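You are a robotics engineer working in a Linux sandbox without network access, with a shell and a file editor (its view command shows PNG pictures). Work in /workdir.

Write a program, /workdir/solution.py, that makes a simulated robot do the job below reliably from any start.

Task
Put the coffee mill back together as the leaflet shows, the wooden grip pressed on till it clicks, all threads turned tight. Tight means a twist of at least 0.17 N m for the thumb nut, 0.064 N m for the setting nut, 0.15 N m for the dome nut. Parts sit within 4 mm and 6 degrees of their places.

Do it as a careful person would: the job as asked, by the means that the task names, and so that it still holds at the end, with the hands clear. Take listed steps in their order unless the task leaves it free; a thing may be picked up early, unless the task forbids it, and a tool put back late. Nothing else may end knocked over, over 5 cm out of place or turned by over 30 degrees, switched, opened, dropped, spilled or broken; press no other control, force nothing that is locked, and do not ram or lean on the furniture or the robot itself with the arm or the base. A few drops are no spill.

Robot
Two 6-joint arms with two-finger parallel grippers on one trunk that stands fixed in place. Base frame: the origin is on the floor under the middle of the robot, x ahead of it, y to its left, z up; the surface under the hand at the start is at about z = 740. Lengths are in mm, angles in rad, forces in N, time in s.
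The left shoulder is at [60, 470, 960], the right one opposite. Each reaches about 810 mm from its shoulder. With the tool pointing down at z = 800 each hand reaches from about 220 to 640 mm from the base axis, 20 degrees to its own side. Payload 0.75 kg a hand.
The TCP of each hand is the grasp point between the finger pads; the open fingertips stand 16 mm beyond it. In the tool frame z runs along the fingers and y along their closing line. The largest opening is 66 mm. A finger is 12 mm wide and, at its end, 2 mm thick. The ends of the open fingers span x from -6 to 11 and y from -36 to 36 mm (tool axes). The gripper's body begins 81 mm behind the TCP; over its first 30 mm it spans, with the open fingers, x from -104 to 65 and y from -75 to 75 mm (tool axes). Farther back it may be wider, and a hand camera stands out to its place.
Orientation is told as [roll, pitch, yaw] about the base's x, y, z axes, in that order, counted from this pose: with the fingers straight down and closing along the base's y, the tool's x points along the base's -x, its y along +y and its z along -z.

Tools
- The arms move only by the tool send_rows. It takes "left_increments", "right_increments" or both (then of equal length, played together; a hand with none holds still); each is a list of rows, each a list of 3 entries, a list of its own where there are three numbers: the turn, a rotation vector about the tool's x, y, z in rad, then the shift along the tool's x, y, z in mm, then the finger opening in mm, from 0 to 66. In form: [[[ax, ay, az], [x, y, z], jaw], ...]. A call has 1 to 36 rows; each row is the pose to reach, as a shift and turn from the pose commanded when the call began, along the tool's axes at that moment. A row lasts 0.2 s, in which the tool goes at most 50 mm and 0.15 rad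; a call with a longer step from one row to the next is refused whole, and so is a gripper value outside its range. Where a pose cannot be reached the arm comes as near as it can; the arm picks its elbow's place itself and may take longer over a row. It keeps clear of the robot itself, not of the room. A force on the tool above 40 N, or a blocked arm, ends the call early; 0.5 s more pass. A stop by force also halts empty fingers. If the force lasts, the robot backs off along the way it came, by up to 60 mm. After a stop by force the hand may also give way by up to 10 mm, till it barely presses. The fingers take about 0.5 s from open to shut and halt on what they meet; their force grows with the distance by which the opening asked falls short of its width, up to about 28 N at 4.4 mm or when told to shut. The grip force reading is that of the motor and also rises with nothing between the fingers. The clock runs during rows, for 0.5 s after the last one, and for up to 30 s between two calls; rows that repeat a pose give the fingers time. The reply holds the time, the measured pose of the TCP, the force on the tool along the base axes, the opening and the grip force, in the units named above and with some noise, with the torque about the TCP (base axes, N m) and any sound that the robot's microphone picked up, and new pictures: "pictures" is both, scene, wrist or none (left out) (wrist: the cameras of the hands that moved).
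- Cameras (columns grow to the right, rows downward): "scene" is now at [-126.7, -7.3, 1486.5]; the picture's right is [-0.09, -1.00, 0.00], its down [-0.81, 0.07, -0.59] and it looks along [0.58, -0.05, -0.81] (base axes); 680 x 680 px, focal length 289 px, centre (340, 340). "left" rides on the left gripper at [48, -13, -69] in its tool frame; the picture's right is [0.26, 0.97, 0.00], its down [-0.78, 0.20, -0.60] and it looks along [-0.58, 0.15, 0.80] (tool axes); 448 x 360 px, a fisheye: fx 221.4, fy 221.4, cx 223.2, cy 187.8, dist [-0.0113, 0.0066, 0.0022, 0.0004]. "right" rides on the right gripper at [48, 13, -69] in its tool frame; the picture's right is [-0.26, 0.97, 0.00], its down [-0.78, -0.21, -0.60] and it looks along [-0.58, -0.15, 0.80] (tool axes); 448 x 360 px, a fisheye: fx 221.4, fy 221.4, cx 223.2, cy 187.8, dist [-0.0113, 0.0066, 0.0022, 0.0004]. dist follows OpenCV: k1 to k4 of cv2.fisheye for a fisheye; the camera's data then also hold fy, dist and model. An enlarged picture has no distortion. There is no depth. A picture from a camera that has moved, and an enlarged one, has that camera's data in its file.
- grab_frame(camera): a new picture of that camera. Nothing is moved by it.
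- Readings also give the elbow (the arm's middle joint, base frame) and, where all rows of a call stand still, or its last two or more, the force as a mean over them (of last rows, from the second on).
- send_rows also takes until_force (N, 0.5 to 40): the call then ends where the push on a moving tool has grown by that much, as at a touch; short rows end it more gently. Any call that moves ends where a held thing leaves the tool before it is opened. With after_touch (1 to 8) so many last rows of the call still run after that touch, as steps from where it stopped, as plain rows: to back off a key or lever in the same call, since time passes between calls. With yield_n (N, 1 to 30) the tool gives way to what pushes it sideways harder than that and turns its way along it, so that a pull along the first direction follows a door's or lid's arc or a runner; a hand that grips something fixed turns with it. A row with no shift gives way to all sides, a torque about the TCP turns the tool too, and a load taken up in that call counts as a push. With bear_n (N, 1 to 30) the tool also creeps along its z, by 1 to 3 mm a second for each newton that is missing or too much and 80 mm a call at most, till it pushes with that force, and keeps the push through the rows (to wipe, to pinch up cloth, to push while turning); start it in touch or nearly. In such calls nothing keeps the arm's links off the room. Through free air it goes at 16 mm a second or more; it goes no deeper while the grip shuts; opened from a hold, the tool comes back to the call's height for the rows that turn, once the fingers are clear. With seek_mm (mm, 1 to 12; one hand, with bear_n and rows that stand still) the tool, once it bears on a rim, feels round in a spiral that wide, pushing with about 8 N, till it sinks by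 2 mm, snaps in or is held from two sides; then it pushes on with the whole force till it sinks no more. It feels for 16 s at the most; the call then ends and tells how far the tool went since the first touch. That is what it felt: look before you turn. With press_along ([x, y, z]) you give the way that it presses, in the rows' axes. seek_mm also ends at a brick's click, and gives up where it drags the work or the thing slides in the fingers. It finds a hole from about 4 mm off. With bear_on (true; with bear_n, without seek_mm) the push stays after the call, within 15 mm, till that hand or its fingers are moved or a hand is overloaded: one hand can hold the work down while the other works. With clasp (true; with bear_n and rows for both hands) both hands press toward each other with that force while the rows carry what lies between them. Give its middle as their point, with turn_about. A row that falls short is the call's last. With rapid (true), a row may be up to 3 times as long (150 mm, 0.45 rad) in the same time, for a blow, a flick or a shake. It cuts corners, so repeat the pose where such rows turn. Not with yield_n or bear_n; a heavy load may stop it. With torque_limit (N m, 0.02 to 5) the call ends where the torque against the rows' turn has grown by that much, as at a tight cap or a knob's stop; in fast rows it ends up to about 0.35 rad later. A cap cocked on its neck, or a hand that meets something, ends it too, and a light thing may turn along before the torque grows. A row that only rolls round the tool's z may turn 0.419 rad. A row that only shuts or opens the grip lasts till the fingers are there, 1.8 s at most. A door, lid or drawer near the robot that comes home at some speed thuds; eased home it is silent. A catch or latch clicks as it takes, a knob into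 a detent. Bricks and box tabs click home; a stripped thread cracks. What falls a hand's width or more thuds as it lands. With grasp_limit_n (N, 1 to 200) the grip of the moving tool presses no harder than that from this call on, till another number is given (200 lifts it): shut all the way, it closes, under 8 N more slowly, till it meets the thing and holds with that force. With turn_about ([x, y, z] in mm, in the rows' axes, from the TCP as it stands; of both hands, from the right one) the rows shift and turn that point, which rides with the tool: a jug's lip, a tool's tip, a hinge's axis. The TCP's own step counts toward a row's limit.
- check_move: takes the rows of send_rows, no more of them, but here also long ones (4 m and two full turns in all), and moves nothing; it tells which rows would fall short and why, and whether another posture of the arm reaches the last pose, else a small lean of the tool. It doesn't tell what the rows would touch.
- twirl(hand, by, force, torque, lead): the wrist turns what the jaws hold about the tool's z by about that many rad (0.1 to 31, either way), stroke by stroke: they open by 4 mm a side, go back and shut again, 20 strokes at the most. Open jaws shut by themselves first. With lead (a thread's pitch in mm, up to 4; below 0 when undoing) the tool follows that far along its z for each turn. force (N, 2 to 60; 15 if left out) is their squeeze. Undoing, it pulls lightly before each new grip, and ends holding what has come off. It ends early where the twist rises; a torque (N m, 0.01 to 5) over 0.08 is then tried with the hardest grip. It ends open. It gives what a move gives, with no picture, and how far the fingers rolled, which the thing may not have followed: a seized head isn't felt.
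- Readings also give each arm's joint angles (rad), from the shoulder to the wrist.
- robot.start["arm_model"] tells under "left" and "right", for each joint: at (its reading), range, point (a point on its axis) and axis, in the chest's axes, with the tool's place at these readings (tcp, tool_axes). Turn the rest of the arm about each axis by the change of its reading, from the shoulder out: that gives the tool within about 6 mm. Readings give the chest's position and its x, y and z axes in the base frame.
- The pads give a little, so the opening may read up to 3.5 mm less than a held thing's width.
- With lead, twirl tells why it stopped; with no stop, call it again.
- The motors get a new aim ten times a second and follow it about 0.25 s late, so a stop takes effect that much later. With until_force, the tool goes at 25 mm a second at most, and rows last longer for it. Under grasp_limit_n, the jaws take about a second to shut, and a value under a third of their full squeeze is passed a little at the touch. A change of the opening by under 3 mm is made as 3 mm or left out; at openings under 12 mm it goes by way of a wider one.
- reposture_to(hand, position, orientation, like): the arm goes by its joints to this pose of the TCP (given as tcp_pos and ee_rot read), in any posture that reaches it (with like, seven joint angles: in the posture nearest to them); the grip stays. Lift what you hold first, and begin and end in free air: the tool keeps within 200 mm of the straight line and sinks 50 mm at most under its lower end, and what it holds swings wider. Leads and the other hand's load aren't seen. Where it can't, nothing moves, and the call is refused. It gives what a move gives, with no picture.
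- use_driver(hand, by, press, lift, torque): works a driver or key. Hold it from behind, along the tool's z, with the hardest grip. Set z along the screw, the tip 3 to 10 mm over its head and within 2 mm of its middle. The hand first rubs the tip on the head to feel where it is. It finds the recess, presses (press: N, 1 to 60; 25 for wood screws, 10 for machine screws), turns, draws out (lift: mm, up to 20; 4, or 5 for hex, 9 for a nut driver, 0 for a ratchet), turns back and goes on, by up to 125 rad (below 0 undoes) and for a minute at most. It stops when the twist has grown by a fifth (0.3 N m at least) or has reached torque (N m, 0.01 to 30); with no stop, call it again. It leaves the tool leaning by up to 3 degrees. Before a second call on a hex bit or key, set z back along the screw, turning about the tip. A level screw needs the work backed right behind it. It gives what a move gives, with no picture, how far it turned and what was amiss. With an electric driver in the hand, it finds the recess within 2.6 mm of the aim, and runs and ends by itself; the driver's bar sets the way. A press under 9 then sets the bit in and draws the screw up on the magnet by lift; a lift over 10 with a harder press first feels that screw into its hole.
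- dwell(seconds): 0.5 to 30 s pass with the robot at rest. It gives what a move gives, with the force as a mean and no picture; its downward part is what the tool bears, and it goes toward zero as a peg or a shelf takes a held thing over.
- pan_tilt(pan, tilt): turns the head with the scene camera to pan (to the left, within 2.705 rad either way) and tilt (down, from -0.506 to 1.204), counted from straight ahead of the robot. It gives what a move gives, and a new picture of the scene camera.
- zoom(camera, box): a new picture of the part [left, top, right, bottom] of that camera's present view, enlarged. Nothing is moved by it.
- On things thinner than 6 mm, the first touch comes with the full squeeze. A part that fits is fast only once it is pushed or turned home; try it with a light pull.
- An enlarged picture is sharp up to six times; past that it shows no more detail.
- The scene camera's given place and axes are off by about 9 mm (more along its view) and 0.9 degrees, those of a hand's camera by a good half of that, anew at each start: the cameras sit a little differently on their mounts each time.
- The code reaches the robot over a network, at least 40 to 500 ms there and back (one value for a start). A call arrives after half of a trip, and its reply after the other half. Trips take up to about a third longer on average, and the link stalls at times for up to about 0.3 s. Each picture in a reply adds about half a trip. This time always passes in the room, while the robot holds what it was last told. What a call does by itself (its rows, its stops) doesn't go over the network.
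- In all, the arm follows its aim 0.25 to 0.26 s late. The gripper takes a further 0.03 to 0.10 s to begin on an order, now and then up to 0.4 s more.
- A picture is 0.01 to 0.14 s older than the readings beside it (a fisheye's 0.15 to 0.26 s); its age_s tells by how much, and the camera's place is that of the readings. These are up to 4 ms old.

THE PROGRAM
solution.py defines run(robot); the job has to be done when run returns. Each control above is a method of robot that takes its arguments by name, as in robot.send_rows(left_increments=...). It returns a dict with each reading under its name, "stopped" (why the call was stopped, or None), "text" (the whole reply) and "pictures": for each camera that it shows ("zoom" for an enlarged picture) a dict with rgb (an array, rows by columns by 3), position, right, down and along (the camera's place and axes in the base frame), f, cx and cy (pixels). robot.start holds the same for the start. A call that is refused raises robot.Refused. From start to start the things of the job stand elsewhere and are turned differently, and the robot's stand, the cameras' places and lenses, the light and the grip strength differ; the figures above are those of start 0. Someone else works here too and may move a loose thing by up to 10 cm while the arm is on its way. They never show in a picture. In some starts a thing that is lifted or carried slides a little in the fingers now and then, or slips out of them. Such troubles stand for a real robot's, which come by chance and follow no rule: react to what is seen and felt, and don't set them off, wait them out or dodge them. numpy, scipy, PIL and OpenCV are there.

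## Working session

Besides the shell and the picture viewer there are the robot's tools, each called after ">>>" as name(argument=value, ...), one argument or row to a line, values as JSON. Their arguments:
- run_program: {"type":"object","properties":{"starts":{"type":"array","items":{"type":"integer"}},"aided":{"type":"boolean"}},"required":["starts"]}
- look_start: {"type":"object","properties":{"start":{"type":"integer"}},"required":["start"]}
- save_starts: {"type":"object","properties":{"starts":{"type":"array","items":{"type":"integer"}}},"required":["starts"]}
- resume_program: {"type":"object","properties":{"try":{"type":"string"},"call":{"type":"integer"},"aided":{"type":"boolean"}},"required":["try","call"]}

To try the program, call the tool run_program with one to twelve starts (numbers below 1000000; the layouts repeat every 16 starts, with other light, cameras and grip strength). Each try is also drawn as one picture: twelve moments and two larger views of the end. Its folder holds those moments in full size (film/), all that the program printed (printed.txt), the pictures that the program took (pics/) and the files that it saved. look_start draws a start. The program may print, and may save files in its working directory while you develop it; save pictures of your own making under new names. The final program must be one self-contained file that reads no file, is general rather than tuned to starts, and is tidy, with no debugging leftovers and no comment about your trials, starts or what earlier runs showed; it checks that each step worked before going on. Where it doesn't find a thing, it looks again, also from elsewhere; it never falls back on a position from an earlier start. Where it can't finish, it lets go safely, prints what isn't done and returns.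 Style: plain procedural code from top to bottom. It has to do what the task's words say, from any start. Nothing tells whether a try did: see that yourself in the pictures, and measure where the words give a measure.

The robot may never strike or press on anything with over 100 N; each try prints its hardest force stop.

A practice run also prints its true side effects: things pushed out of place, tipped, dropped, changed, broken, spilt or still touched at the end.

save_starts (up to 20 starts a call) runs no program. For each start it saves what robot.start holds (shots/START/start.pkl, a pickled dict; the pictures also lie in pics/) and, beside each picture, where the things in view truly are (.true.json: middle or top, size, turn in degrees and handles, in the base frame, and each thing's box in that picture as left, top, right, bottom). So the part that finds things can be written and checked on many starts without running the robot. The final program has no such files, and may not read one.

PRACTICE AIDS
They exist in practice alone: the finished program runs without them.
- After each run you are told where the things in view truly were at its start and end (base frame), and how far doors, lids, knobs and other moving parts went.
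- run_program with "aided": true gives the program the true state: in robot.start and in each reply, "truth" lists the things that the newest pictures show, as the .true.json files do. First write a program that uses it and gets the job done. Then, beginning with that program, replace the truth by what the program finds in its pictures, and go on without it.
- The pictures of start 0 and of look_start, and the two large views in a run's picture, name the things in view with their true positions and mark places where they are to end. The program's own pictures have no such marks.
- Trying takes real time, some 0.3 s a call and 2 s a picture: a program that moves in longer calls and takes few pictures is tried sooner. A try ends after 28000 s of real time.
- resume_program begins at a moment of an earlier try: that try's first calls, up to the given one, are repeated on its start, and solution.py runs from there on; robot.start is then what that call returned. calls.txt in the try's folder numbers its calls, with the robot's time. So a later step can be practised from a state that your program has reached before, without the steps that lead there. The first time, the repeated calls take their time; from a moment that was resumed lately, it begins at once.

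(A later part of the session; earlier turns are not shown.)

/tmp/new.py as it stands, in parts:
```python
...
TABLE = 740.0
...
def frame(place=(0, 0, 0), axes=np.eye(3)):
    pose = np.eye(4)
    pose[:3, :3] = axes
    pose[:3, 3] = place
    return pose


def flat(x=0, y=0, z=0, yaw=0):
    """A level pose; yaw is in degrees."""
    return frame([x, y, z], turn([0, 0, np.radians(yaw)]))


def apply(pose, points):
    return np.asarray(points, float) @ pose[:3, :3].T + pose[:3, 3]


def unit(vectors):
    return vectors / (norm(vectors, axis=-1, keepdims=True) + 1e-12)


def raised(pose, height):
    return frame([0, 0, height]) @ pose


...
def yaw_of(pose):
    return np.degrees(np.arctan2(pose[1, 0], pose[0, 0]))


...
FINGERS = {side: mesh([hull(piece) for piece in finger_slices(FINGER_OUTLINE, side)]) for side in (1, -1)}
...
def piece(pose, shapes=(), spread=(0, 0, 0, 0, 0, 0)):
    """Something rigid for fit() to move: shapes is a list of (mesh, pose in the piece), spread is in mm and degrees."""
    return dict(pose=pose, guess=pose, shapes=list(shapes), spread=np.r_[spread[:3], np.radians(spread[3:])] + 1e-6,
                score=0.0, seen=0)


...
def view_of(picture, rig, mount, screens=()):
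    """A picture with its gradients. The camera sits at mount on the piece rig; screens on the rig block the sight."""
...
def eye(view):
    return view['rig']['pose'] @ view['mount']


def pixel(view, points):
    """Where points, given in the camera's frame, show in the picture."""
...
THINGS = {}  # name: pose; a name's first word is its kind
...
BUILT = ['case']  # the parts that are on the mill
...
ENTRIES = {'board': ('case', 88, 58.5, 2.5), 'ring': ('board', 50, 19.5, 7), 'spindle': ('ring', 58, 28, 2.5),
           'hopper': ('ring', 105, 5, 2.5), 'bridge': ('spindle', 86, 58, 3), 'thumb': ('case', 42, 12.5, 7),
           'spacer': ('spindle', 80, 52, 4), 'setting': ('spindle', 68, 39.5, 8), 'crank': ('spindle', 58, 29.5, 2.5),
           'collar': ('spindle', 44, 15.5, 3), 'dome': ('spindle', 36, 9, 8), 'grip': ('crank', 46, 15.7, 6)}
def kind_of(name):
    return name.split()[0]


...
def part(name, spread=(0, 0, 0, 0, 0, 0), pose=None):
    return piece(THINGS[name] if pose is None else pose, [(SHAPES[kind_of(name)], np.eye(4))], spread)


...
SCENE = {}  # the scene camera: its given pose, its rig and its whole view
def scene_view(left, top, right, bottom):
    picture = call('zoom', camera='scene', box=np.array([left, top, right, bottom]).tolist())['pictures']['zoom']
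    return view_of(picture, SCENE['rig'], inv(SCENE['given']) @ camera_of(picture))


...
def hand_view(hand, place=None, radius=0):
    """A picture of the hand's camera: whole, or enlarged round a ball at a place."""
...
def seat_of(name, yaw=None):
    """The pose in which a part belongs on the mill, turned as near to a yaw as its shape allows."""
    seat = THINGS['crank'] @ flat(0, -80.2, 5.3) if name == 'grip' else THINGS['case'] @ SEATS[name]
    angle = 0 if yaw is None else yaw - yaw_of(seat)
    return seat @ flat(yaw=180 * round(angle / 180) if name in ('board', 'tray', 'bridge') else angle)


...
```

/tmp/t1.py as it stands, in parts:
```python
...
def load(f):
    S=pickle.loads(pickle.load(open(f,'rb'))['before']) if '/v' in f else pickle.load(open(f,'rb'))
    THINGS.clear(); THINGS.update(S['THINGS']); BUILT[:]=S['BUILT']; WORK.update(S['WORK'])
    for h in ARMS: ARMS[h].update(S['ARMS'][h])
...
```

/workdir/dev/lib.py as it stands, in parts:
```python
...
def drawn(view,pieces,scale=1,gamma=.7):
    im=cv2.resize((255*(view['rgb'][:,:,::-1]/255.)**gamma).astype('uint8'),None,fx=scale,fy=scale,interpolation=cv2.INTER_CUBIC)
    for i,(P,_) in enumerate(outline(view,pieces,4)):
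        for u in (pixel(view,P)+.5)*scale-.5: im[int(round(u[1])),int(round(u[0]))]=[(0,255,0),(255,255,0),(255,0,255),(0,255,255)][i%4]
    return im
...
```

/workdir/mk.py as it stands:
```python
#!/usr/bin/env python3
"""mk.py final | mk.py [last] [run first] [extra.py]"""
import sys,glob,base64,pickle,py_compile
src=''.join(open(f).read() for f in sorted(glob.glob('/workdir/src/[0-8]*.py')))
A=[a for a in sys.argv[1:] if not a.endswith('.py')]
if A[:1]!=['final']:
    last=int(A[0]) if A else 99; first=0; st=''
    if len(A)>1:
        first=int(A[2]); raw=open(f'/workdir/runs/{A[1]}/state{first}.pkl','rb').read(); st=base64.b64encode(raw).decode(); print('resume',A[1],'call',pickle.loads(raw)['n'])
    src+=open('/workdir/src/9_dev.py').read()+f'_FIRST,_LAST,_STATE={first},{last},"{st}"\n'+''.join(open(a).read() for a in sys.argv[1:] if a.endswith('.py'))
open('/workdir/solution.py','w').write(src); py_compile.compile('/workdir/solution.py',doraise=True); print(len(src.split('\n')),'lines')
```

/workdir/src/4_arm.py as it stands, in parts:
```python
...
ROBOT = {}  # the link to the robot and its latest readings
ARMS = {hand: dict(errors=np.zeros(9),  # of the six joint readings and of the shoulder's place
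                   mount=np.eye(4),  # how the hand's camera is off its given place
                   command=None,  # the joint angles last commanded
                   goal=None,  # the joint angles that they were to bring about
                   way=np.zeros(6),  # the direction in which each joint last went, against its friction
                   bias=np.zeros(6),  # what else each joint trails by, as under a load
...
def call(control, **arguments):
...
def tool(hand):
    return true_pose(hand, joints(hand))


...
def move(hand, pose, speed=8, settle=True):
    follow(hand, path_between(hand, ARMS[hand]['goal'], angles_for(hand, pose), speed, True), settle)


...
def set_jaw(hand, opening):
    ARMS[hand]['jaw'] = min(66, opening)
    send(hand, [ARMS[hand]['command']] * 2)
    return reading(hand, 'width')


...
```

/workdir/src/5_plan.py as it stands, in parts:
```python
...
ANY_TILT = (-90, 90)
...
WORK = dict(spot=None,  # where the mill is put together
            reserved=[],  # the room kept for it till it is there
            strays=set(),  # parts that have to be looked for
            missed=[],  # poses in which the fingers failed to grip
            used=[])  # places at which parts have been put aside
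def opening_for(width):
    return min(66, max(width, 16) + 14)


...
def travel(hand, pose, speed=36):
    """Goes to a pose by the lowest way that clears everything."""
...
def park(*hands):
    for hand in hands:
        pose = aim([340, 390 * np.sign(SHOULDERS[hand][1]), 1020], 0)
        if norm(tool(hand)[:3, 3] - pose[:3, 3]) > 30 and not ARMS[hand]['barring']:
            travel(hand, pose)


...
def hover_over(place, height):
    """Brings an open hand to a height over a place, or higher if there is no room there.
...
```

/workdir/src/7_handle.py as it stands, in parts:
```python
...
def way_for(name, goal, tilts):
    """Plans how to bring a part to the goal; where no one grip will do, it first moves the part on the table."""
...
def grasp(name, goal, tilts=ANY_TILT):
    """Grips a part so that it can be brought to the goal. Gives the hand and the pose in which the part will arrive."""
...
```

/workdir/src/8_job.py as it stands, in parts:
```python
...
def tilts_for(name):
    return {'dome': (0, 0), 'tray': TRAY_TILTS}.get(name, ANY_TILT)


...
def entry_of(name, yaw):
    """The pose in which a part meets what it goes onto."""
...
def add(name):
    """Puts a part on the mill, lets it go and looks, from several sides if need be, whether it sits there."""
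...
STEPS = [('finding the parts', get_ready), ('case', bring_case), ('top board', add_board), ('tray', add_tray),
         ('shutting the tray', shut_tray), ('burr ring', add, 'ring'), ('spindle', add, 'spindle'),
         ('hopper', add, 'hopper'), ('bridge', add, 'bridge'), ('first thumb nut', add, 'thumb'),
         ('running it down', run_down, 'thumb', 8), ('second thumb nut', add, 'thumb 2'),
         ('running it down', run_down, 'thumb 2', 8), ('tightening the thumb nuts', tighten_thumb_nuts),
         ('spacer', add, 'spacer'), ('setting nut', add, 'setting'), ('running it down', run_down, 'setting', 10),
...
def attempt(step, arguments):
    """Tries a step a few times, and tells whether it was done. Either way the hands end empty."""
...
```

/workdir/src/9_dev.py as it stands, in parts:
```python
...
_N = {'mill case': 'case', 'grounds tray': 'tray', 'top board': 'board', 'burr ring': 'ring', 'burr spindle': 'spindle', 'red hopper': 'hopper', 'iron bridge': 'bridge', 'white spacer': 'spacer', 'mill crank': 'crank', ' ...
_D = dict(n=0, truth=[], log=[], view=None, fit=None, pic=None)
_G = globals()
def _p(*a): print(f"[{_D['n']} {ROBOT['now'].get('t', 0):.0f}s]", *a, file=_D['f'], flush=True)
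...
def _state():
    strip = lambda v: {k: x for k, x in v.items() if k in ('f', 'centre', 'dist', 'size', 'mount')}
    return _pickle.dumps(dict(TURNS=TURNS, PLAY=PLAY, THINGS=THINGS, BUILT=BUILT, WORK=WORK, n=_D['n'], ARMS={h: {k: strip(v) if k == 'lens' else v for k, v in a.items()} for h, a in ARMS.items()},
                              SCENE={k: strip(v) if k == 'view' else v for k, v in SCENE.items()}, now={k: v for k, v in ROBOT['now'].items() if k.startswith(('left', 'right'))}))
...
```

View /tmp/a.png

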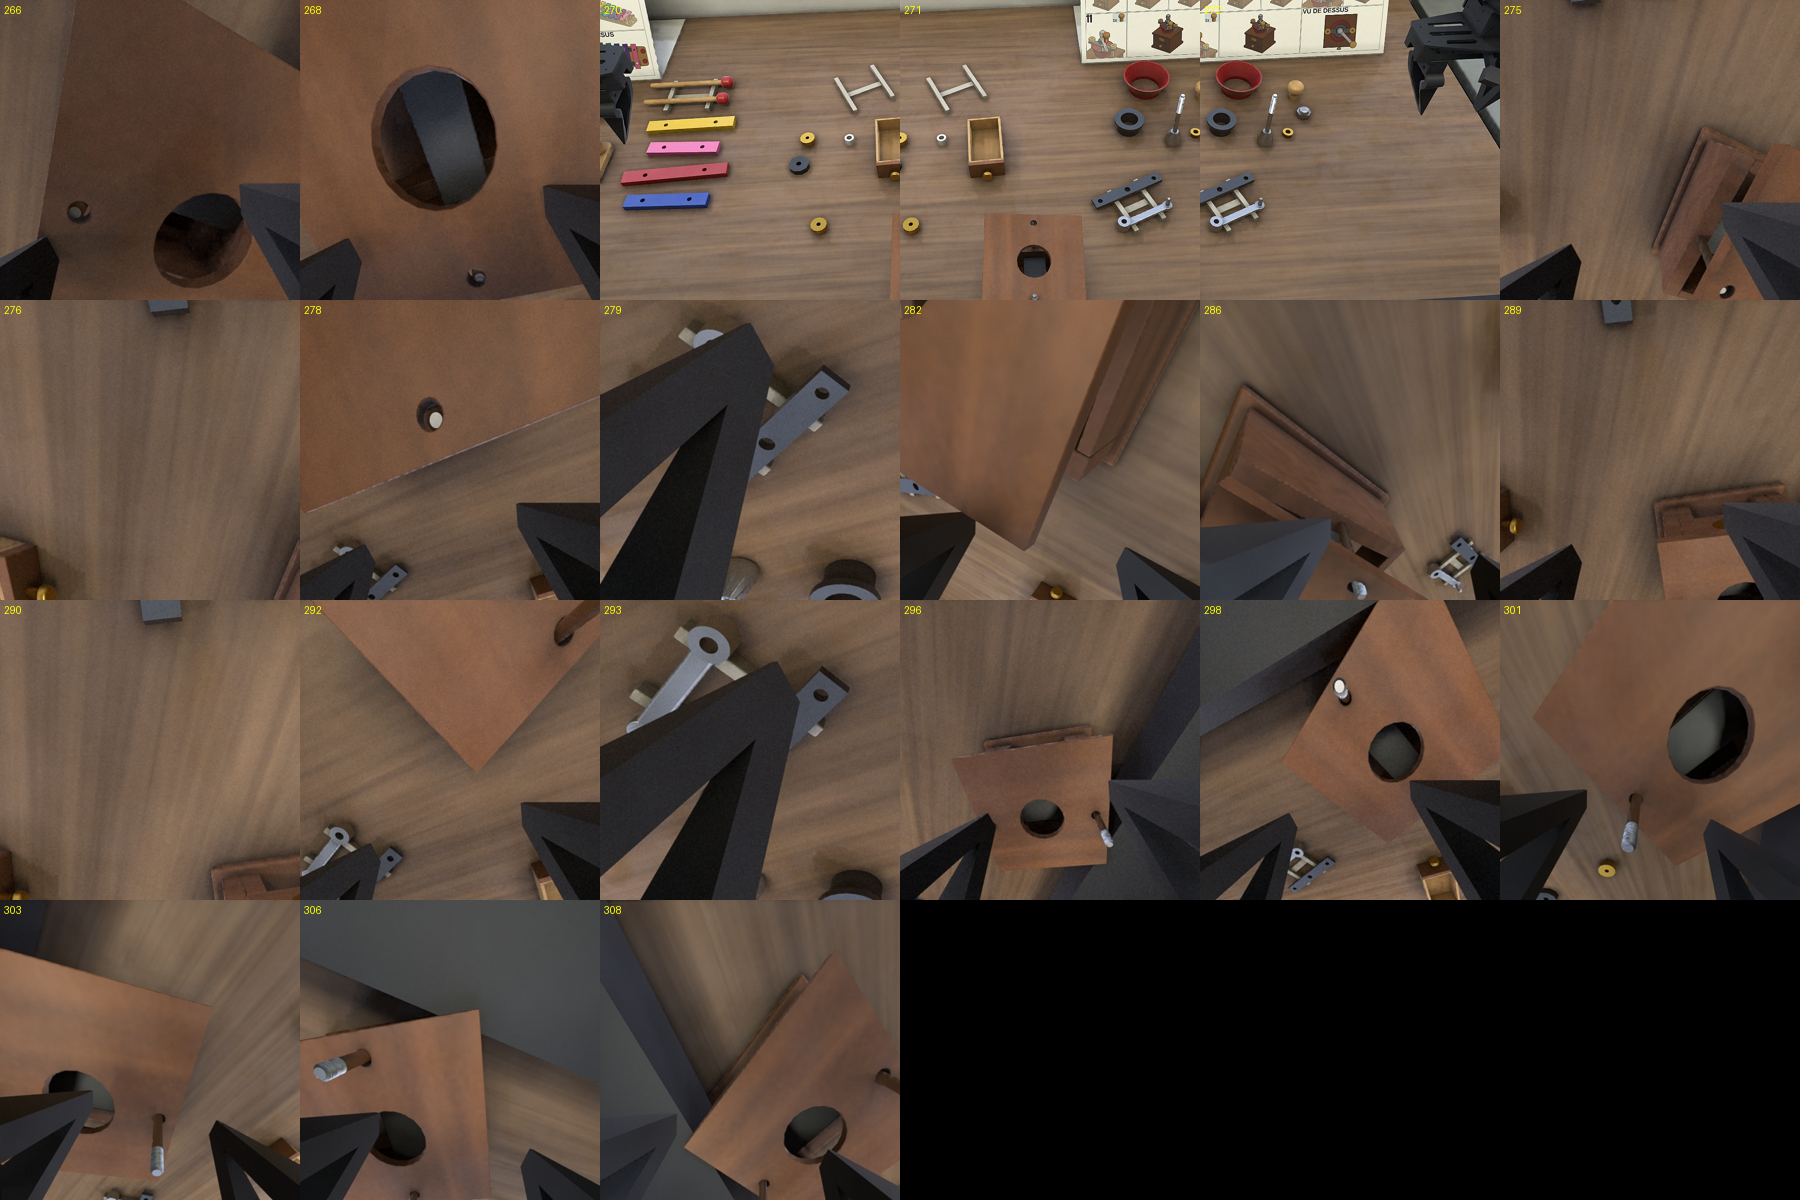

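```bash
cd /workdir && cat > dev/x_mill.py <<'EOF'

def _dump(tag, name, views):
    names = {id(FINGERS[s]): s for s in FINGERS}
    keep = [dict({k: v[k] for k in ('rgb', 'f', 'centre', 'dist', 'size', 'mount')}, rig=v['rig']['pose'], screens=[(names[id(s)], o) for s, o in v['screens']]) for v in views]
    _pickle.dump(dict(name=name, views=keep, truth=_D['truth'], state=_state()), open(f"m{_D['n']:04d}_{tag}_{name.replace(' ', '')}.pkl", 'wb'))
def _drop(name, rng):
    hand, end = grasp(name, raised(seat_of(name), ENTRIES[kind_of(name)][3]), tilts_for(name))
    origin = THINGS[name][:3, 3]; move(hand, raised(tool(hand), 40), 10)
    host, hover, height, last = ENTRIES[kind_of(name)]; entry = entry_of(name, yaw_of(end))
    far = rng.choice(_G.get('_FAR', [3, 3, 8, 15, 30, 45, 60])); way = unit((origin - entry[:3, 3]) * [1, 1, 0] + np.r_[rng.normal(0, 60, 2), 0])
    up = hover - height + rng.uniform(-12, 5) * (far < 10) + rng.uniform(0, 25) * (far > 20)
    travel(hand, frame(way * far) @ raised(entry, up) @ ARMS[hand]['grip'], 30)
    last = tool(hand) @ inv(ARMS[hand]['grip']); ARMS[hand]['held'] = None; set_jaw(hand, opening_for(ARMS[hand]['width']) - 6)
    THINGS[name] = flat(*last[:2, 3], TABLE, yaw_of(last)); WORK['strays'].add(name)
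    move(hand, raised(tool(hand), 50), 14); park(hand); call('grab_frame', camera='scene')
    T = [t for t in _D['truth'] if _N.get(t['name']) == kind_of(name)]; t = min(T, key=lambda t: norm(np.subtract(t['centre'][:2], last[:2, 3]))) if T else None
    said = f"{name} far {far} up {up:.0f} -> {t and np.subtract(t['centre'], THINGS['case'][:3, 3]).round()} tilt {t and t.get('tilt')} dyaw {t and (t['yaw'] + 90 - yaw_of(last) + 180) % 360 - 180:.0f}" if t else f'{name} unseen'
    _p('DROP', said); print(said)
def _main(robot):
    rng = np.random.default_rng(int(abs(robot.start['left_tcp_pos'][0]) * 10))
    for _, f in STEPS[:2]: attempt(f, [])
    way_for('board', seat_of('board'), ANY_TILT)
    _drop('board', rng)
    top = THINGS['case'][:3, 3] + [0, 0, 144]
    _dump('hi', 'board', [hand_view(hand, top - [0, 0, 40], 150) for hand in hover_over(top, 110)])
    park(*ARMS); at = pixel(SCENE['view'], apply(inv(eye(SCENE['view'])), THINGS['case'][:3, 3] + [0, 0, 110]))
    _dump('scene', 'board', [scene_view(*at - 70, *at + 70)])
EOF
./mk.py 26 dev/x_mill.py
```

```text
2334 lines
```

>>> run_program(
  starts=[0,1,2,3,4,6,7,9,10,13,14,15],
  aided=true,
)

```text
start 0: the program ran to its end; ended at 182 s after 105 calls; force stops 0; side effects: none; picture: runs/070_start0/film.png
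truly, at the start (base frame, mm): mill case middle [587.0, -48.0, 812.0], turned -91.0 degrees; grounds tray middle [486.0, 79.0, 757.0], turned -75.0 degrees; top board middle [671.0, 154.0, 754.0], turned -108.0 degrees; burr ring middle [544.0, -182.0, 752.0], turned -63.0 degrees; burr spindle middle [472.0, -231.0, 797.0], turned -118.0 degrees; red hopper middle [645.0, -235.0, 756.0], turned -97.0 degrees; iron bridge middle [391.0, -112.0, 753.0], turned -98.0 degrees; white spacer middle [524.0, 191.0, 746.0], turned -58.0 degrees; mill crank middle [338.0, -104.0, 761.0], turned -98.0 degrees; brass collar middle [510.0, -338.0, 744.0], turned -81.0 degrees; thumb nut middle [385.0, 69.0, 746.0], turned -109.0 degrees; thumb nut middle [412.0, 189.0, 746.0], turned -99.0 degrees; setting nut middle [578.0, 271.0, 745.0], turned -91.0 degrees; dome nut middle [566.0, -308.0, 749.0], turned -69.0 degrees; wooden grip middle [619.0, -355.0, 759.0], turned -96.0 degrees; bridge rest middle [364.0, -108.0, 745.0], turned -98.0 degrees
truly, at the end (base frame, mm): mill case middle [259.0, 44.0, 812.0], turned 7.0 degrees; grounds tray middle [480.0, 79.0, 757.0], turned -73.0 degrees; top board middle [628.0, 57.0, 750.0], turned -165.0 degrees; burr ring middle [544.0, -182.0, 752.0], turned -63.0 degrees; burr spindle middle [472.0, -231.0, 797.0], turned -118.0 degrees; red hopper middle [645.0, -235.0, 756.0], turned -97.0 degrees; iron bridge middle [391.0, -112.0, 753.0], turned -98.0 degrees; white spacer middle [524.0, 191.0, 746.0], turned -58.0 degrees; mill crank middle [338.0, -104.0, 761.0], turned -98.0 degrees; thumb nut middle [385.0, 69.0, 746.0], turned -109.0 degrees; thumb nut middle [412.0, 189.0, 746.0], turned -99.0 degrees; setting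 nut middle [578.0, 271.0, 745.0], turned -91.0 degrees; dome nut middle [566.0, -308.0, 749.0], turned -69.0 degrees; wooden grip middle [619.0, -355.0, 759.0], turned -96.0 degrees; board rest middle [671.0, 154.0, 745.0], turned -108.0 degrees; bridge rest middle [364.0, -108.0, 745.0], turned -98.0 degrees
e)])
                  ^^^^^^^^^^^^^^^^^^^^^^^^^^^^^^^^^^^^^^^^^^^^^^^^^^^^^^
  File "solution.py", line 808, in follow
    send(hand, commands)
    ~~~~^^^^^^^^^^^^^^^^
  File "solution.py", line 2152, in <lambda>
    old = _G[name]; _G[name] = lambda *a, **k: f(old, *a, **k)
                                               ~^^^^^^^^^^^^^^
  File "solution.py", line 2251, in _
    r = old(hand, *a, **k); _D['log'][-1][2].update(hand=hand, cmd=ARMS[hand]['command'].copy(), q=joints(hand)); return r
  File "solution.py", line 783, in send
    raise Mishap(reply['stopped'])
<run_path>.Mishap: stopped in row 16 (left hand): the held thing left the tool; the commanded pose is now the measured one

calls 105 cpu 13 MB 286

start 1: the program ran to its end; ended at 320 s after 178 calls; force stops 0; side effects: none; picture: runs/070_start1/film.png
truly, at the start (base frame, mm): mill case middle [631.0, -57.0, 812.0], turned -97.0 degrees; grounds tray middle [433.0, 22.0, 757.0], turned -96.0 degrees; top board middle [702.0, 142.0, 754.0], turned -65.0 degrees; burr ring middle [531.0, -198.0, 752.0], turned -88.0 degrees; burr spindle middle [490.0, -138.0, 797.0], turned -92.0 degrees; red hopper middle [648.0, -217.0, 756.0], turned -101.0 degrees; iron bridge middle [417.0, -140.0, 753.0], turned -99.0 degrees; white spacer middle [492.0, 95.0, 746.0], turned -60.0 degrees; mill crank middle [364.0, -131.0, 761.0], turned -99.0 degrees; brass collar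 middle [462.0, -251.0, 744.0], turned -98.0 degrees; thumb nut middle [400.0, 142.0, 746.0], turned -90.0 degrees; thumb nut middle [506.0, 246.0, 746.0], turned -57.0 degrees; setting nut middle [610.0, 271.0, 745.0], turned -105.0 degrees; dome nut middle [552.0, -293.0, 749.0], turned -67.0 degrees; wooden grip middle [643.0, -317.0, 759.0], turned -92.0 degrees; bridge rest middle [391.0, -136.0, 745.0], turned -99.0 degrees
truly, at the end (base frame, mm): mill case middle [254.0, 0.0, 812.0], turned 7.0 degrees; grounds tray middle [272.0, 219.0, 757.0], turned 0.0 degrees; top board middle [287.0, 2.0, 829.0], turned 7.0 degrees; burr ring middle [531.0, -198.0, 752.0], turned -88.0 degrees; burr spindle middle [490.0, -138.0, 797.0], turned -92.0 degrees; red hopper middle [648.0, -217.0, 756.0], turned -101.0 degrees; iron bridge middle [417.0, -140.0, 753.0], turned -99.0 degrees; white spacer middle [492.0, 95.0, 746.0], turned -60.0 degrees; mill crank middle [364.0, -131.0, 761.0], turned -99.0 degrees; brass collar middle [462.0, -251.0, 744.0], turned -98.0 degrees; thumb nut middle [400.0, 142.0, 746.0], turned -90.0 degrees; thumb nut middle [506.0, 246.0, 746.0], turned -57.0 degrees; setting nut middle [610.0, 271.0, 745.0], turned -105.0 degrees; dome nut middle [552.0, -293.0, 749.0], turned -67.0 degrees; wooden grip middle [643.0, -317.0, 759.0], turned -92.0 degrees; blue xylophone bar middle [445.0, 440.0, 745.0], turned -92.0 degrees
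board far 30 up 44 -> [25.  3. 90.] tilt 0 dyaw -0
calls 178 cpu 18 MB 285

start 2: the program ran to its end; ended at 314 s after 169 calls; force stops 0; side effects: none; picture: runs/070_start2/film.png
truly, at the start (base frame, mm): mill case middle [613.0, -54.0, 812.0], turned -96.0 degrees; grounds tray middle [397.0, 10.0, 757.0], turned -90.0 degrees; top board middle [652.0, 161.0, 754.0], turned -74.0 degrees; burr ring middle [575.0, -182.0, 752.0], turned -120.0 degrees; burr spindle middle [554.0, -264.0, 797.0], turned -82.0 degrees; red hopper middle [676.0, -207.0, 756.0], turned -84.0 degrees; iron bridge middle [498.0, -115.0, 753.0], turned -96.0 degrees; white spacer middle [551.0, 168.0, 746.0], turned -92.0 degrees; mill crank middle [444.0, -109.0, 761.0], turned -96.0 degrees; brass collar middle [466.0, -366.0, 744.0], turned -89.0 degrees; thumb nut middle [426.0, 77.0, 746.0], turned -59.0 degrees; thumb nut middle [331.0, 108.0, 746.0], turned -122.0 degrees; setting nut middle [552.0, 274.0, 745.0], turned -106.0 degrees; dome nut middle [445.0, -201.0, 749.0], turned -108.0 degrees; wooden grip middle [578.0, -352.0, 759.0], turned -110.0 degrees; bridge rest middle [471.0, -112.0, 745.0], turned -96.0 degrees
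truly, at the end (base frame, mm): mill case middle [265.0, 4.0, 812.0], turned 2.0 degrees; grounds tray middle [499.0, 60.0, 757.0], turned -30.0 degrees; top board middle [278.0, 12.0, 860.0], turned 174.0 degrees; burr ring middle [574.0, -184.0, 752.0], turned -118.0 degrees; burr spindle middle [554.0, -264.0, 797.0], turned -82.0 degrees; red hopper middle [676.0, -207.0, 756.0], turned -84.0 degrees; iron bridge middle [498.0, -115.0, 753.0], turned -96.0 degrees; white spacer middle [551.0, 168.0, 746.0], turned -92.0 degrees; mill crank middle [444.0, -109.0, 761.0], turned -96.0 degrees; brass collar middle [466.0, -366.0, 744.0], turned -89.0 degrees; thumb nut middle [426.0, 77.0, 746.0], turned -59.0 degrees; thumb nut middle [317.0, 186.0, 746.0], turned -73.0 degrees; setting nut middle [552.0, 274.0, 745.0], turned -106.0 degrees; dome nut middle [445.0, -201.0, 749.0], turned -108.0 degrees; wooden grip middle [578.0, -352.0, 759.0], turned -110.0 degrees; blue xylophone bar middle [445.0, 440.0, 745.0], turned -92.0 degrees
board far 30 up 36 -> [ 12.  10. 119.] tilt 43 dyaw -8
calls 169 cpu 19 MB 286

start 3: the program ran to its end; ended at 274 s after 116 calls; force stops 0; side effects: none; picture: runs/070_start3/film.png
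truly, at the start (base frame, mm): mill case middle [645.0, -58.0, 812.0], turned -100.0 degrees; grounds tray middle [484.0, 92.0, 757.0], turned -81.0 degrees; top board middle [660.0, 106.0, 754.0], turned -85.0 degrees; burr ring middle [574.0, -189.0, 752.0], turned -89.0 degrees; burr spindle middle [578.0, -248.0, 797.0], turned -74.0 degrees; red hopper middle [672.0, -227.0, 756.0], turned -94.0 degrees; iron bridge middle [492.0, -149.0, 753.0], turned -62.0 degrees; white spacer middle [524.0, 161.0, 746.0], turned -100.0 degrees; mill crank middle [444.0, -173.0, 761.0], turned -62.0 degrees; brass collar middle [414.0, -328.0, 744.0], turned -66.0 degrees; thumb nut middle [588.0, 244.0, 746.0], turned -98.0 degrees; thumb nut middle [429.0, 261.0, 746.0], turned -58.0 degrees; setting nut middle [526.0, 248.0, 745.0], turned -71.0 degrees; dome nut middle [568.0, -348.0, 749.0], turned -77.0 degrees; wooden grip middle [577.0, -299.0, 759.0], turned -69.0 degrees; bridge rest middle [468.0, -161.0, 745.0], turned -62.0 degrees
truly, at the end (base frame, mm): mill case middle [265.0, -3.0, 812.0], turned 6.0 degrees; grounds tray middle [484.0, 92.0, 757.0], turned -81.0 degrees; top board middle [326.0, 13.0, 826.0], turned -176.0 degrees; burr ring middle [574.0, -189.0, 752.0], turned -89.0 degrees; burr spindle middle [578.0, -248.0, 797.0], turned -74.0 degrees; red hopper middle [672.0, -227.0, 756.0], turned -94.0 degrees; iron bridge middle [492.0, -149.0, 753.0], turned -62.0 degrees; white spacer middle [524.0, 161.0, 746.0], turned -100.0 degrees; mill crank middle [444.0, -173.0, 761.0], turned -62.0 degrees; brass collar middle [414.0, -328.0, 744.0], turned -66.0 degrees; thumb nut middle [588.0, 244.0, 746.0], turned -98.0 degrees; thumb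 nut middle [429.0, 261.0, 746.0], turned -58.0 degrees; setting nut middle [526.0, 248.0, 745.0], turned -71.0 degrees; dome nut middle [568.0, -348.0, 749.0], turned -77.0 degrees; wooden grip middle [577.0, -299.0, 759.0], turned -69.0 degrees; blue xylophone bar middle [445.0, 440.0, 745.0], turned -92.0 degrees
board far 60 up 31 -> [62. 12. 87.] tilt 35 dyaw -2
calls 116 cpu 14 MB 286

start 4: the program ran to its end; ended at 225 s after 110 calls; force stops 0; side effects: none; picture: runs/070_start4/film.png
truly, at the start (base frame, mm): mill case middle [645.0, -56.0, 812.0], turned -79.0 degrees; grounds tray middle [451.0, 58.0, 757.0], turned -60.0 degrees; top board middle [705.0, 136.0, 754.0], turned -94.0 degrees; burr ring middle [482.0, -67.0, 752.0], turned -74.0 degrees; burr spindle middle [568.0, -271.0, 797.0], turned -84.0 degrees; red hopper middle [657.0, -211.0, 756.0], turned -65.0 degrees; iron bridge middle [448.0, -215.0, 753.0], turned -123.0 degrees; white spacer middle [502.0, 156.0, 746.0], turned -85.0 degrees; mill crank middle [402.0, -185.0, 761.0], turned -123.0 degrees; brass collar middle [465.0, -308.0, 744.0], turned -78.0 degrees; thumb nut middle [545.0, 232.0, 746.0], turned -67.0 degrees; thumb nut middle [446.0, 259.0, 746.0], turned -91.0 degrees; setting nut middle [595.0, 153.0, 745.0], turned -96.0 degrees; dome nut middle [627.0, -378.0, 749.0], turned -73.0 degrees; wooden grip middle [695.0, -347.0, 759.0], turned -81.0 degrees; bridge rest middle [425.0, -201.0, 745.0], turned -123.0 degrees
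truly, at the end (base frame, mm): mill case middle [263.0, 5.0, 812.0], turned 1.0 degrees; grounds tray middle [451.0, 58.0, 757.0], turned -60.0 degrees; top board middle [254.0, -115.0, 749.0], turned -179.0 degrees; burr ring middle [482.0, -67.0, 752.0], turned -74.0 degrees; burr spindle middle [568.0, -271.0, 797.0], turned -84.0 degrees; red hopper middle [657.0, -211.0, 756.0], turned -65.0 degrees; iron bridge middle [448.0, -215.0, 753.0], turned -123.0 degrees; white spacer middle [502.0, 156.0, 746.0], turned -85.0 degrees; mill crank middle [402.0, -185.0, 761.0], turned -123.0 degrees; brass collar middle [465.0, -308.0, 744.0], turned -78.0 degrees; thumb nut middle [545.0, 232.0, 746.0], turned -67.0 degrees; thumb nut middle [446.0, 259.0, 746.0], turned -91.0 degrees; setting nut middle [595.0, 153.0, 745.0], turned -96.0 degrees; dome nut middle [627.0, -378.0, 749.0], turned -73.0 degrees; wooden grip middle [695.0, -347.0, 759.0], turned -81.0 degrees; blue xylophone bar middle [445.0, 440.0, 745.0], turned -92.0 degrees
board far 8 up 28 -> [ -10. -117.    9.] tilt 5 dyaw 0
calls 110 cpu 13 MB 286

start 6: the program ran to its end; ended at 220 s after 122 calls; force stops 0; side effects: none; picture: runs/070_start6/film.png
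truly, at the start (base frame, mm): mill case middle [658.0, -57.0, 812.0], turned -92.0 degrees; grounds tray middle [462.0, 29.0, 757.0], turned -84.0 degrees; top board middle [692.0, 156.0, 754.0], turned -88.0 degrees; burr ring middle [538.0, -196.0, 752.0], turned -70.0 degrees; burr spindle middle [521.0, -269.0, 797.0], turned -58.0 degrees; red hopper middle [641.0, -196.0, 756.0], turned -77.0 degrees; iron bridge middle [427.0, -162.0, 753.0], turned -56.0 degrees; white spacer middle [459.0, 127.0, 746.0], turned -79.0 degrees; mill crank middle [382.0, -192.0, 761.0], turned -56.0 degrees; brass collar middle [564.0, -404.0, 744.0], turned -124.0 degrees; thumb nut middle [396.0, 98.0, 746.0], turned -122.0 degrees; thumb nut middle [550.0, 247.0, 746.0], turned -84.0 degrees; setting nut middle [591.0, 182.0, 745.0], turned -74.0 degrees; dome nut middle [518.0, -325.0, 749.0], turned -59.0 degrees; wooden grip middle [653.0, -345.0, 759.0], turned -81.0 degrees; bridge rest middle [405.0, -177.0, 745.0], turned -56.0 degrees
truly, at the end (base frame, mm): mill case middle [259.0, 1.0, 812.0], turned 5.0 degrees; grounds tray middle [462.0, 29.0, 757.0], turned -84.0 degrees; top board middle [268.0, 0.0, 888.0], turned -175.0 degrees; burr ring middle [538.0, -196.0, 752.0], turned -70.0 degrees; burr spindle middle [521.0, -269.0, 797.0], turned -58.0 degrees; red hopper middle [641.0, -196.0, 756.0], turned -77.0 degrees; iron bridge middle [427.0, -162.0, 753.0], turned -56.0 degrees; white spacer middle [459.0, 127.0, 746.0], turned -79.0 degrees; mill crank middle [382.0, -192.0, 761.0], turned -56.0 degrees; brass collar middle [564.0, -404.0, 744.0], turned -124.0 degrees; thumb nut middle [396.0, 98.0, 746.0], turned -122.0 degrees; thumb nut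 middle [550.0, 247.0, 746.0], turned -84.0 degrees; setting nut middle [591.0, 182.0, 745.0], turned -74.0 degrees; dome nut middle [518.0, -325.0, 749.0], turned -59.0 degrees; wooden grip middle [653.0, -345.0, 759.0], turned -81.0 degrees; blue xylophone bar middle [445.0, 440.0, 745.0], turned -92.0 degrees
board far 8 up 21 -> [  5.  -1. 148.] tilt 0 dyaw -0
calls 122 cpu 14 MB 286

start 7: the program ran to its end; ended at 372 s after 170 calls; force stops 0; side effects: none; picture: runs/070_start7/film.png
truly, at the start (base frame, mm): mill case middle [647.0, -65.0, 812.0], turned -94.0 degrees; grounds tray middle [426.0, -20.0, 757.0], turned -82.0 degrees; top board middle [679.0, 136.0, 754.0], turned -60.0 degrees; burr ring middle [541.0, -180.0, 752.0], turned -93.0 degrees; burr spindle middle [586.0, -254.0, 797.0], turned -100.0 degrees; red hopper middle [672.0, -222.0, 756.0], turned -74.0 degrees; iron bridge middle [459.0, -195.0, 753.0], turned -81.0 degrees; white spacer middle [536.0, 55.0, 746.0], turned -104.0 degrees; mill crank middle [406.0, -202.0, 761.0], turned -81.0 degrees; brass collar middle [546.0, -251.0, 744.0], turned -87.0 degrees; thumb nut middle [565.0, 256.0, 746.0], turned -85.0 degrees; thumb nut middle [328.0, 146.0, 746.0], turned -54.0 degrees; setting nut middle [557.0, 146.0, 745.0], turned -108.0 degrees; dome nut middle [551.0, -338.0, 749.0], turned -80.0 degrees; wooden grip middle [704.0, -336.0, 759.0], turned -85.0 degrees; bridge rest middle [433.0, -199.0, 745.0], turned -81.0 degrees
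truly, at the end (base frame, mm): mill case middle [261.0, 3.0, 812.0], turned 2.0 degrees; grounds tray middle [457.0, -24.0, 757.0], turned 0.0 degrees; top board middle [271.0, 126.0, 749.0], turned -180.0 degrees; burr ring middle [541.0, -180.0, 752.0], turned -93.0 degrees; burr spindle middle [586.0, -254.0, 797.0], turned -100.0 degrees; red hopper middle [672.0, -222.0, 756.0], turned -74.0 degrees; iron bridge middle [459.0, -195.0, 753.0], turned -81.0 degrees; white spacer middle [536.0, 55.0, 746.0], turned -104.0 degrees; mill crank middle [406.0, -202.0, 761.0], turned -81.0 degrees; thumb nut middle [565.0, 256.0, 746.0], turned -85.0 degrees; thumb nut middle [346.0, 189.0, 746.0], turned -39.0 degrees; setting nut middle [557.0, 146.0, 745.0], turned -108.0 degrees; dome nut middle [551.0, -338.0, 749.0], turned -80.0 degrees; wooden grip middle [704.0, -336.0, 759.0], turned -85.0 degrees; blue xylophone bar middle [445.0, 440.0, 745.0], turned -92.0 degrees; red xylophone bar middle [501.0, 440.0, 745.0], turned -87.0 degrees
board far 8 up 22 -> [  6. 122.   8.] tilt 5 dyaw -2
calls 170 cpu 18 MB 286

start 9: the program ran to its end; ended at 264 s after 148 calls; force stops 0; side effects: none; picture: runs/070_start9/film.png
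truly, at the start (base frame, mm): mill case middle [648.0, -47.0, 812.0], turned -96.0 degrees; grounds tray middle [482.0, 36.0, 757.0], turned -108.0 degrees; top board middle [643.0, 123.0, 754.0], turned -80.0 degrees; burr ring middle [573.0, -170.0, 752.0], turned -111.0 degrees; burr spindle middle [566.0, -247.0, 797.0], turned -126.0 degrees; red hopper middle [679.0, -197.0, 756.0], turned -91.0 degrees; iron bridge middle [411.0, -118.0, 753.0], turned -78.0 degrees; white spacer middle [441.0, 122.0, 746.0], turned -88.0 degrees; mill crank middle [358.0, -128.0, 761.0], turned -78.0 degrees; brass collar middle [517.0, -272.0, 744.0], turned -97.0 degrees; thumb nut middle [371.0, 39.0, 746.0], turned -59.0 degrees; thumb nut middle [438.0, 173.0, 746.0], turned -93.0 degrees; setting nut middle [540.0, 234.0, 745.0], turned -55.0 degrees; dome nut middle [446.0, -229.0, 749.0], turned -98.0 degrees; wooden grip middle [543.0, -333.0, 759.0], turned -68.0 degrees; red wound bobbin middle [390.0, -810.0, 746.0], turned -90.0 degrees
truly, at the end (base frame, mm): mill case middle [259.0, 20.0, 812.0], turned 6.0 degrees; grounds tray middle [482.0, 36.0, 757.0], turned -108.0 degrees; top board middle [302.0, 36.0, 829.0], turned -174.0 degrees; burr ring middle [573.0, -172.0, 752.0], turned -110.0 degrees; burr spindle middle [566.0, -247.0, 797.0], turned -126.0 degrees; red hopper middle [679.0, -197.0, 756.0], turned -91.0 degrees; iron bridge middle [411.0, -118.0, 753.0], turned -78.0 degrees; white spacer middle [441.0, 122.0, 746.0], turned -88.0 degrees; mill crank middle [358.0, -128.0, 761.0], turned -78.0 degrees; brass collar middle [517.0, -272.0, 744.0], turned -97.0 degrees; thumb nut middle [339.0, 199.0, 746.0], turned -103.0 degrees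; thumb nut middle [438.0, 173.0, 746.0], turned -93.0 degrees; setting nut middle [540.0, 234.0, 745.0], turned -55.0 degrees; dome nut middle [446.0, -229.0, 749.0], turned -98.0 degrees; wooden grip middle [543.0, -333.0, 759.0], turned -68.0 degrees; blue xylophone bar middle [445.0, 440.0, 745.0], turned -92.0 degrees
board far 45 up 44 -> [40. 18. 91.] tilt 0 dyaw -0
calls 148 cpu 17 MB 286

start 10: the program ran to its end; ended at 300 s after 143 calls; force stops 0; side effects: none; picture: runs/070_start10/film.png
truly, at the start (base frame, mm): mill case middle [625.0, -56.0, 812.0], turned -96.0 degrees; grounds tray middle [400.0, -29.0, 757.0], turned -77.0 degrees; top board middle [680.0, 160.0, 754.0], turned -70.0 degrees; burr ring middle [573.0, -211.0, 752.0], turned -76.0 degrees; burr spindle middle [502.0, -219.0, 797.0], turned -106.0 degrees; red hopper middle [669.0, -239.0, 756.0], turned -92.0 degrees; iron bridge middle [422.0, -189.0, 753.0], turned -115.0 degrees; white spacer middle [483.0, 168.0, 746.0], turned -109.0 degrees; mill crank middle [374.0, -165.0, 761.0], turned -115.0 degrees; brass collar middle [482.0, -323.0, 744.0], turned -109.0 degrees; thumb nut middle [477.0, 92.0, 746.0], turned -67.0 degrees; thumb nut middle [466.0, 263.0, 746.0], turned -88.0 degrees; setting nut middle [533.0, 255.0, 745.0], turned -84.0 degrees; dome nut middle [605.0, -363.0, 749.0], turned -63.0 degrees; wooden grip middle [658.0, -339.0, 759.0], turned -89.0 degrees; bridge rest middle [398.0, -177.0, 745.0], turned -115.0 degrees
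truly, at the end (base frame, mm): mill case middle [262.0, 4.0, 812.0], turned 6.0 degrees; grounds tray middle [459.0, -27.0, 757.0], turned 0.0 degrees; top board middle [301.0, 20.0, 829.0], turned -174.0 degrees; burr ring middle [573.0, -211.0, 752.0], turned -76.0 degrees; burr spindle middle [502.0, -219.0, 797.0], turned -106.0 degrees; red hopper middle [669.0, -239.0, 756.0], turned -92.0 degrees; iron bridge middle [422.0, -189.0, 753.0], turned -115.0 degrees; white spacer middle [483.0, 168.0, 746.0], turned -109.0 degrees; mill crank middle [374.0, -165.0, 761.0], turned -115.0 degrees; thumb nut middle [477.0, 92.0, 746.0], turned -67.0 degrees; thumb nut middle [466.0, 263.0, 746.0], turned -88.0 degrees; setting nut middle [533.0, 255.0, 745.0], turned -84.0 degrees; dome nut middle [605.0, -363.0, 749.0], turned -63.0 degrees; wooden grip middle [658.0, -339.0, 759.0], turned -89.0 degrees; blue xylophone bar middle [445.0, 440.0, 745.0], turned -92.0 degrees; red xylophone bar middle [501.0, 440.0, 745.0], turned -87.0 degrees
board far 45 up 40 -> [38. 16. 89.] tilt 0 dyaw -1
calls 143 cpu 16 MB 286

start 13: the program ran to its end; ended at 252 s after 142 calls; force stops 0; side effects: none; picture: runs/070_start13/film.png
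truly, at the start (base frame, mm): mill case middle [570.0, -51.0, 812.0], turned -103.0 degrees; grounds tray middle [519.0, 76.0, 757.0], turned -87.0 degrees; top board middle [687.0, 134.0, 754.0], turned -65.0 degrees; burr ring middle [566.0, -176.0, 752.0], turned -87.0 degrees; burr spindle middle [529.0, -248.0, 797.0], turned -77.0 degrees; red hopper middle [667.0, -223.0, 756.0], turned -71.0 degrees; iron bridge middle [420.0, -151.0, 753.0], turned -67.0 degrees; white spacer middle [557.0, 154.0, 746.0], turned -106.0 degrees; mill crank middle [370.0, -172.0, 761.0], turned -67.0 degrees; brass collar middle [543.0, -291.0, 744.0], turned -79.0 degrees; thumb nut middle [561.0, 226.0, 746.0], turned -62.0 degrees; thumb nut middle [379.0, 190.0, 746.0], turned -91.0 degrees; setting nut middle [506.0, 236.0, 745.0], turned -110.0 degrees; dome nut middle [587.0, -330.0, 749.0], turned -102.0 degrees; wooden grip middle [633.0, -323.0, 759.0], turned -83.0 degrees; bridge rest middle [395.0, -162.0, 745.0], turned -67.0 degrees
truly, at the end (base frame, mm): 
board unseen
calls 142 cpu 16 MB 286

start 14: the program ran to its end; ended at 261 s after 150 calls; force stops 0; side effects: none; picture: runs/070_start14/film.png
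truly, at the start (base frame, mm): mill case middle [652.0, -39.0, 812.0], turned -86.0 degrees; grounds tray middle [498.0, 39.0, 757.0], turned -84.0 degrees; top board middle [696.0, 151.0, 754.0], turned -122.0 degrees; burr ring middle [572.0, -187.0, 752.0], turned -92.0 degrees; burr spindle middle [527.0, -268.0, 797.0], turned -115.0 degrees; red hopper middle [665.0, -229.0, 756.0], turned -104.0 degrees; iron bridge middle [500.0, -144.0, 753.0], turned -93.0 degrees; white spacer middle [388.0, 99.0, 746.0], turned -64.0 degrees; mill crank middle [446.0, -140.0, 761.0], turned -93.0 degrees; brass collar middle [466.0, -351.0, 744.0], turned -92.0 degrees; thumb nut middle [537.0, 115.0, 746.0], turned -123.0 degrees; thumb nut middle [461.0, 175.0, 746.0], turned -103.0 degrees; setting nut middle [531.0, 252.0, 745.0], turned -112.0 degrees; dome nut middle [578.0, -332.0, 749.0], turned -126.0 degrees; wooden grip middle [705.0, -348.0, 759.0], turned -76.0 degrees; bridge rest middle [473.0, -143.0, 745.0], turned -93.0 degrees
truly, at the end (base frame, mm): mill case middle [266.0, 3.0, 812.0], turned 0.0 degrees; grounds tray middle [498.0, 39.0, 757.0], turned -84.0 degrees; top board middle [310.0, 7.0, 829.0], turned 180.0 degrees; burr ring middle [572.0, -187.0, 752.0], turned -92.0 degrees; burr spindle middle [527.0, -268.0, 797.0], turned -115.0 degrees; red hopper middle [665.0, -229.0, 756.0], turned -104.0 degrees; iron bridge middle [500.0, -144.0, 753.0], turned -93.0 degrees; white spacer middle [405.0, 138.0, 746.0], turned -95.0 degrees; mill crank middle [446.0, -140.0, 761.0], turned -93.0 degrees; brass collar middle [466.0, -351.0, 744.0], turned -92.0 degrees; thumb nut middle [537.0, 115.0, 746.0], turned -123.0 degrees; thumb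 nut middle [461.0, 175.0, 746.0], turned -103.0 degrees; setting nut middle [531.0, 252.0, 745.0], turned -112.0 degrees; dome nut middle [578.0, -332.0, 749.0], turned -126.0 degrees; wooden grip middle [705.0, -348.0, 759.0], turned -76.0 degrees; blue xylophone bar middle [445.0, 440.0, 745.0], turned -92.0 degrees
board far 45 up 48 -> [47.  5. 88.] tilt 0 dyaw 0
calls 150 cpu 19 MB 337

start 15: the program ran to its end; ended at 337 s after 202 calls; force stops 0; side effects: none; picture: runs/070_start15/film.png
truly, at the start (base frame, mm): mill case middle [617.0, -62.0, 812.0], turned -82.0 degrees; grounds tray middle [442.0, 9.0, 757.0], turned -113.0 degrees; top board middle [687.0, 150.0, 754.0], turned -61.0 degrees; burr ring middle [575.0, -175.0, 752.0], turned -90.0 degrees; burr spindle middle [554.0, -241.0, 797.0], turned -116.0 degrees; red hopper middle [670.0, -235.0, 756.0], turned -88.0 degrees; iron bridge middle [453.0, -232.0, 753.0], turned -103.0 degrees; white spacer middle [485.0, 194.0, 746.0], turned -97.0 degrees; mill crank middle [400.0, -219.0, 761.0], turned -103.0 degrees; brass collar middle [347.0, -253.0, 744.0], turned -97.0 degrees; thumb nut middle [364.0, 103.0, 746.0], turned -90.0 degrees; thumb nut middle [399.0, 149.0, 746.0], turned -72.0 degrees; setting nut middle [542.0, 208.0, 745.0], turned -64.0 degrees; dome nut middle [514.0, -297.0, 749.0], turned -80.0 degrees; wooden grip middle [686.0, -319.0, 759.0], turned -93.0 degrees; bridge rest middle [426.0, -226.0, 745.0], turned -103.0 degrees
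truly, at the end (base frame, mm): mill case middle [262.0, -1.0, 812.0], turned 7.0 degrees; grounds tray middle [442.0, 9.0, 757.0], turned -113.0 degrees; top board middle [242.0, 139.0, 744.0], turned 177.0 degrees; burr ring middle [576.0, -177.0, 752.0], turned -94.0 degrees; burr spindle middle [554.0, -241.0, 797.0], turned -116.0 degrees; red hopper middle [670.0, -235.0, 756.0], turned -88.0 degrees; iron bridge middle [453.0, -232.0, 753.0], turned -103.0 degrees; white spacer middle [485.0, 194.0, 746.0], turned -97.0 degrees; mill crank middle [400.0, -219.0, 761.0], turned -103.0 degrees; brass collar middle [440.0, -84.0, 744.0], turned -68.0 degrees; thumb nut middle [321.0, 182.0, 746.0], turned 13.0 degrees; thumb nut middle [399.0, 149.0, 746.0], turned -72.0 degrees; setting nut middle [542.0, 208.0, 745.0], turned -64.0 degrees; dome nut middle [514.0, -297.0, 749.0], turned -80.0 degrees; wooden grip middle [686.0, -319.0, 759.0], turned -93.0 degrees; blue xylophone bar middle [445.0, 440.0, 745.0], turned -92.0 degrees
board far 8 up 23 -> [-22. 138.   3.] tilt 0 dyaw -10
calls 202 cpu 24 MB 286
```

```bash
cd /workdir; cat > dev/mlib.py <<'EOF'
from lib import *
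def load_m(f):
    D=pickle.load(open(f,'rb')); S=pickle.loads(D['state']); THINGS.clear(); THINGS.update(S['THINGS']); BUILT[:]=S['BUILT']; WORK.update(S['WORK']); SCENE.update(S['SCENE']); ROBOT['now']=S['now']
    for h in ARMS: ARMS[h].update(S['ARMS'][h])
    views=[view_of(dict(rgb=v['rgb'],f=v['f'],cx=v['centre'][0]+.5,cy=v['centre'][1]+.5,dist=v['dist']),piece(v['rig']),v['mount'],[(FINGERS[s],o) for s,o in v['screens']]) for v in D['views']]
    return D['name'],views,D['truth']
def sheet(ims,C=6,W=300):
    ims=[cv2.resize(i,(W,int(W*i.shape[0]/i.shape[1])),interpolation=cv2.INTER_AREA) for i in ims]
    out=np.zeros((W*((len(ims)+C-1)//C),W*C,3),np.uint8)
    for i,a in enumerate(ims): out[i//C*W:i//C*W+min(W,a.shape[0]),i%C*W:i%C*W+W]=a[:W]
    cv2.imwrite('/tmp/a.png',out)
EOF
cd dev && cat > t_m0.py <<'EOF'
from mlib import *
ims=[]
for run in sorted(glob.glob('/workdir/runs/070*')):
    for f in sorted(glob.glob(run+'/m*.pkl')):
        name,views,truth=load_m(f)
        for v in views:
            im=drawn(v,[part('case',(1,)*6)]); cv2.putText(im,run.split('start')[1],(5,25),0,1,(0,255,255),2); ims.append(im)
sheet(ims,9,220); print(views[0]['size'])
EOF
python3 t_m0.py
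```

```text
[680 680]
```

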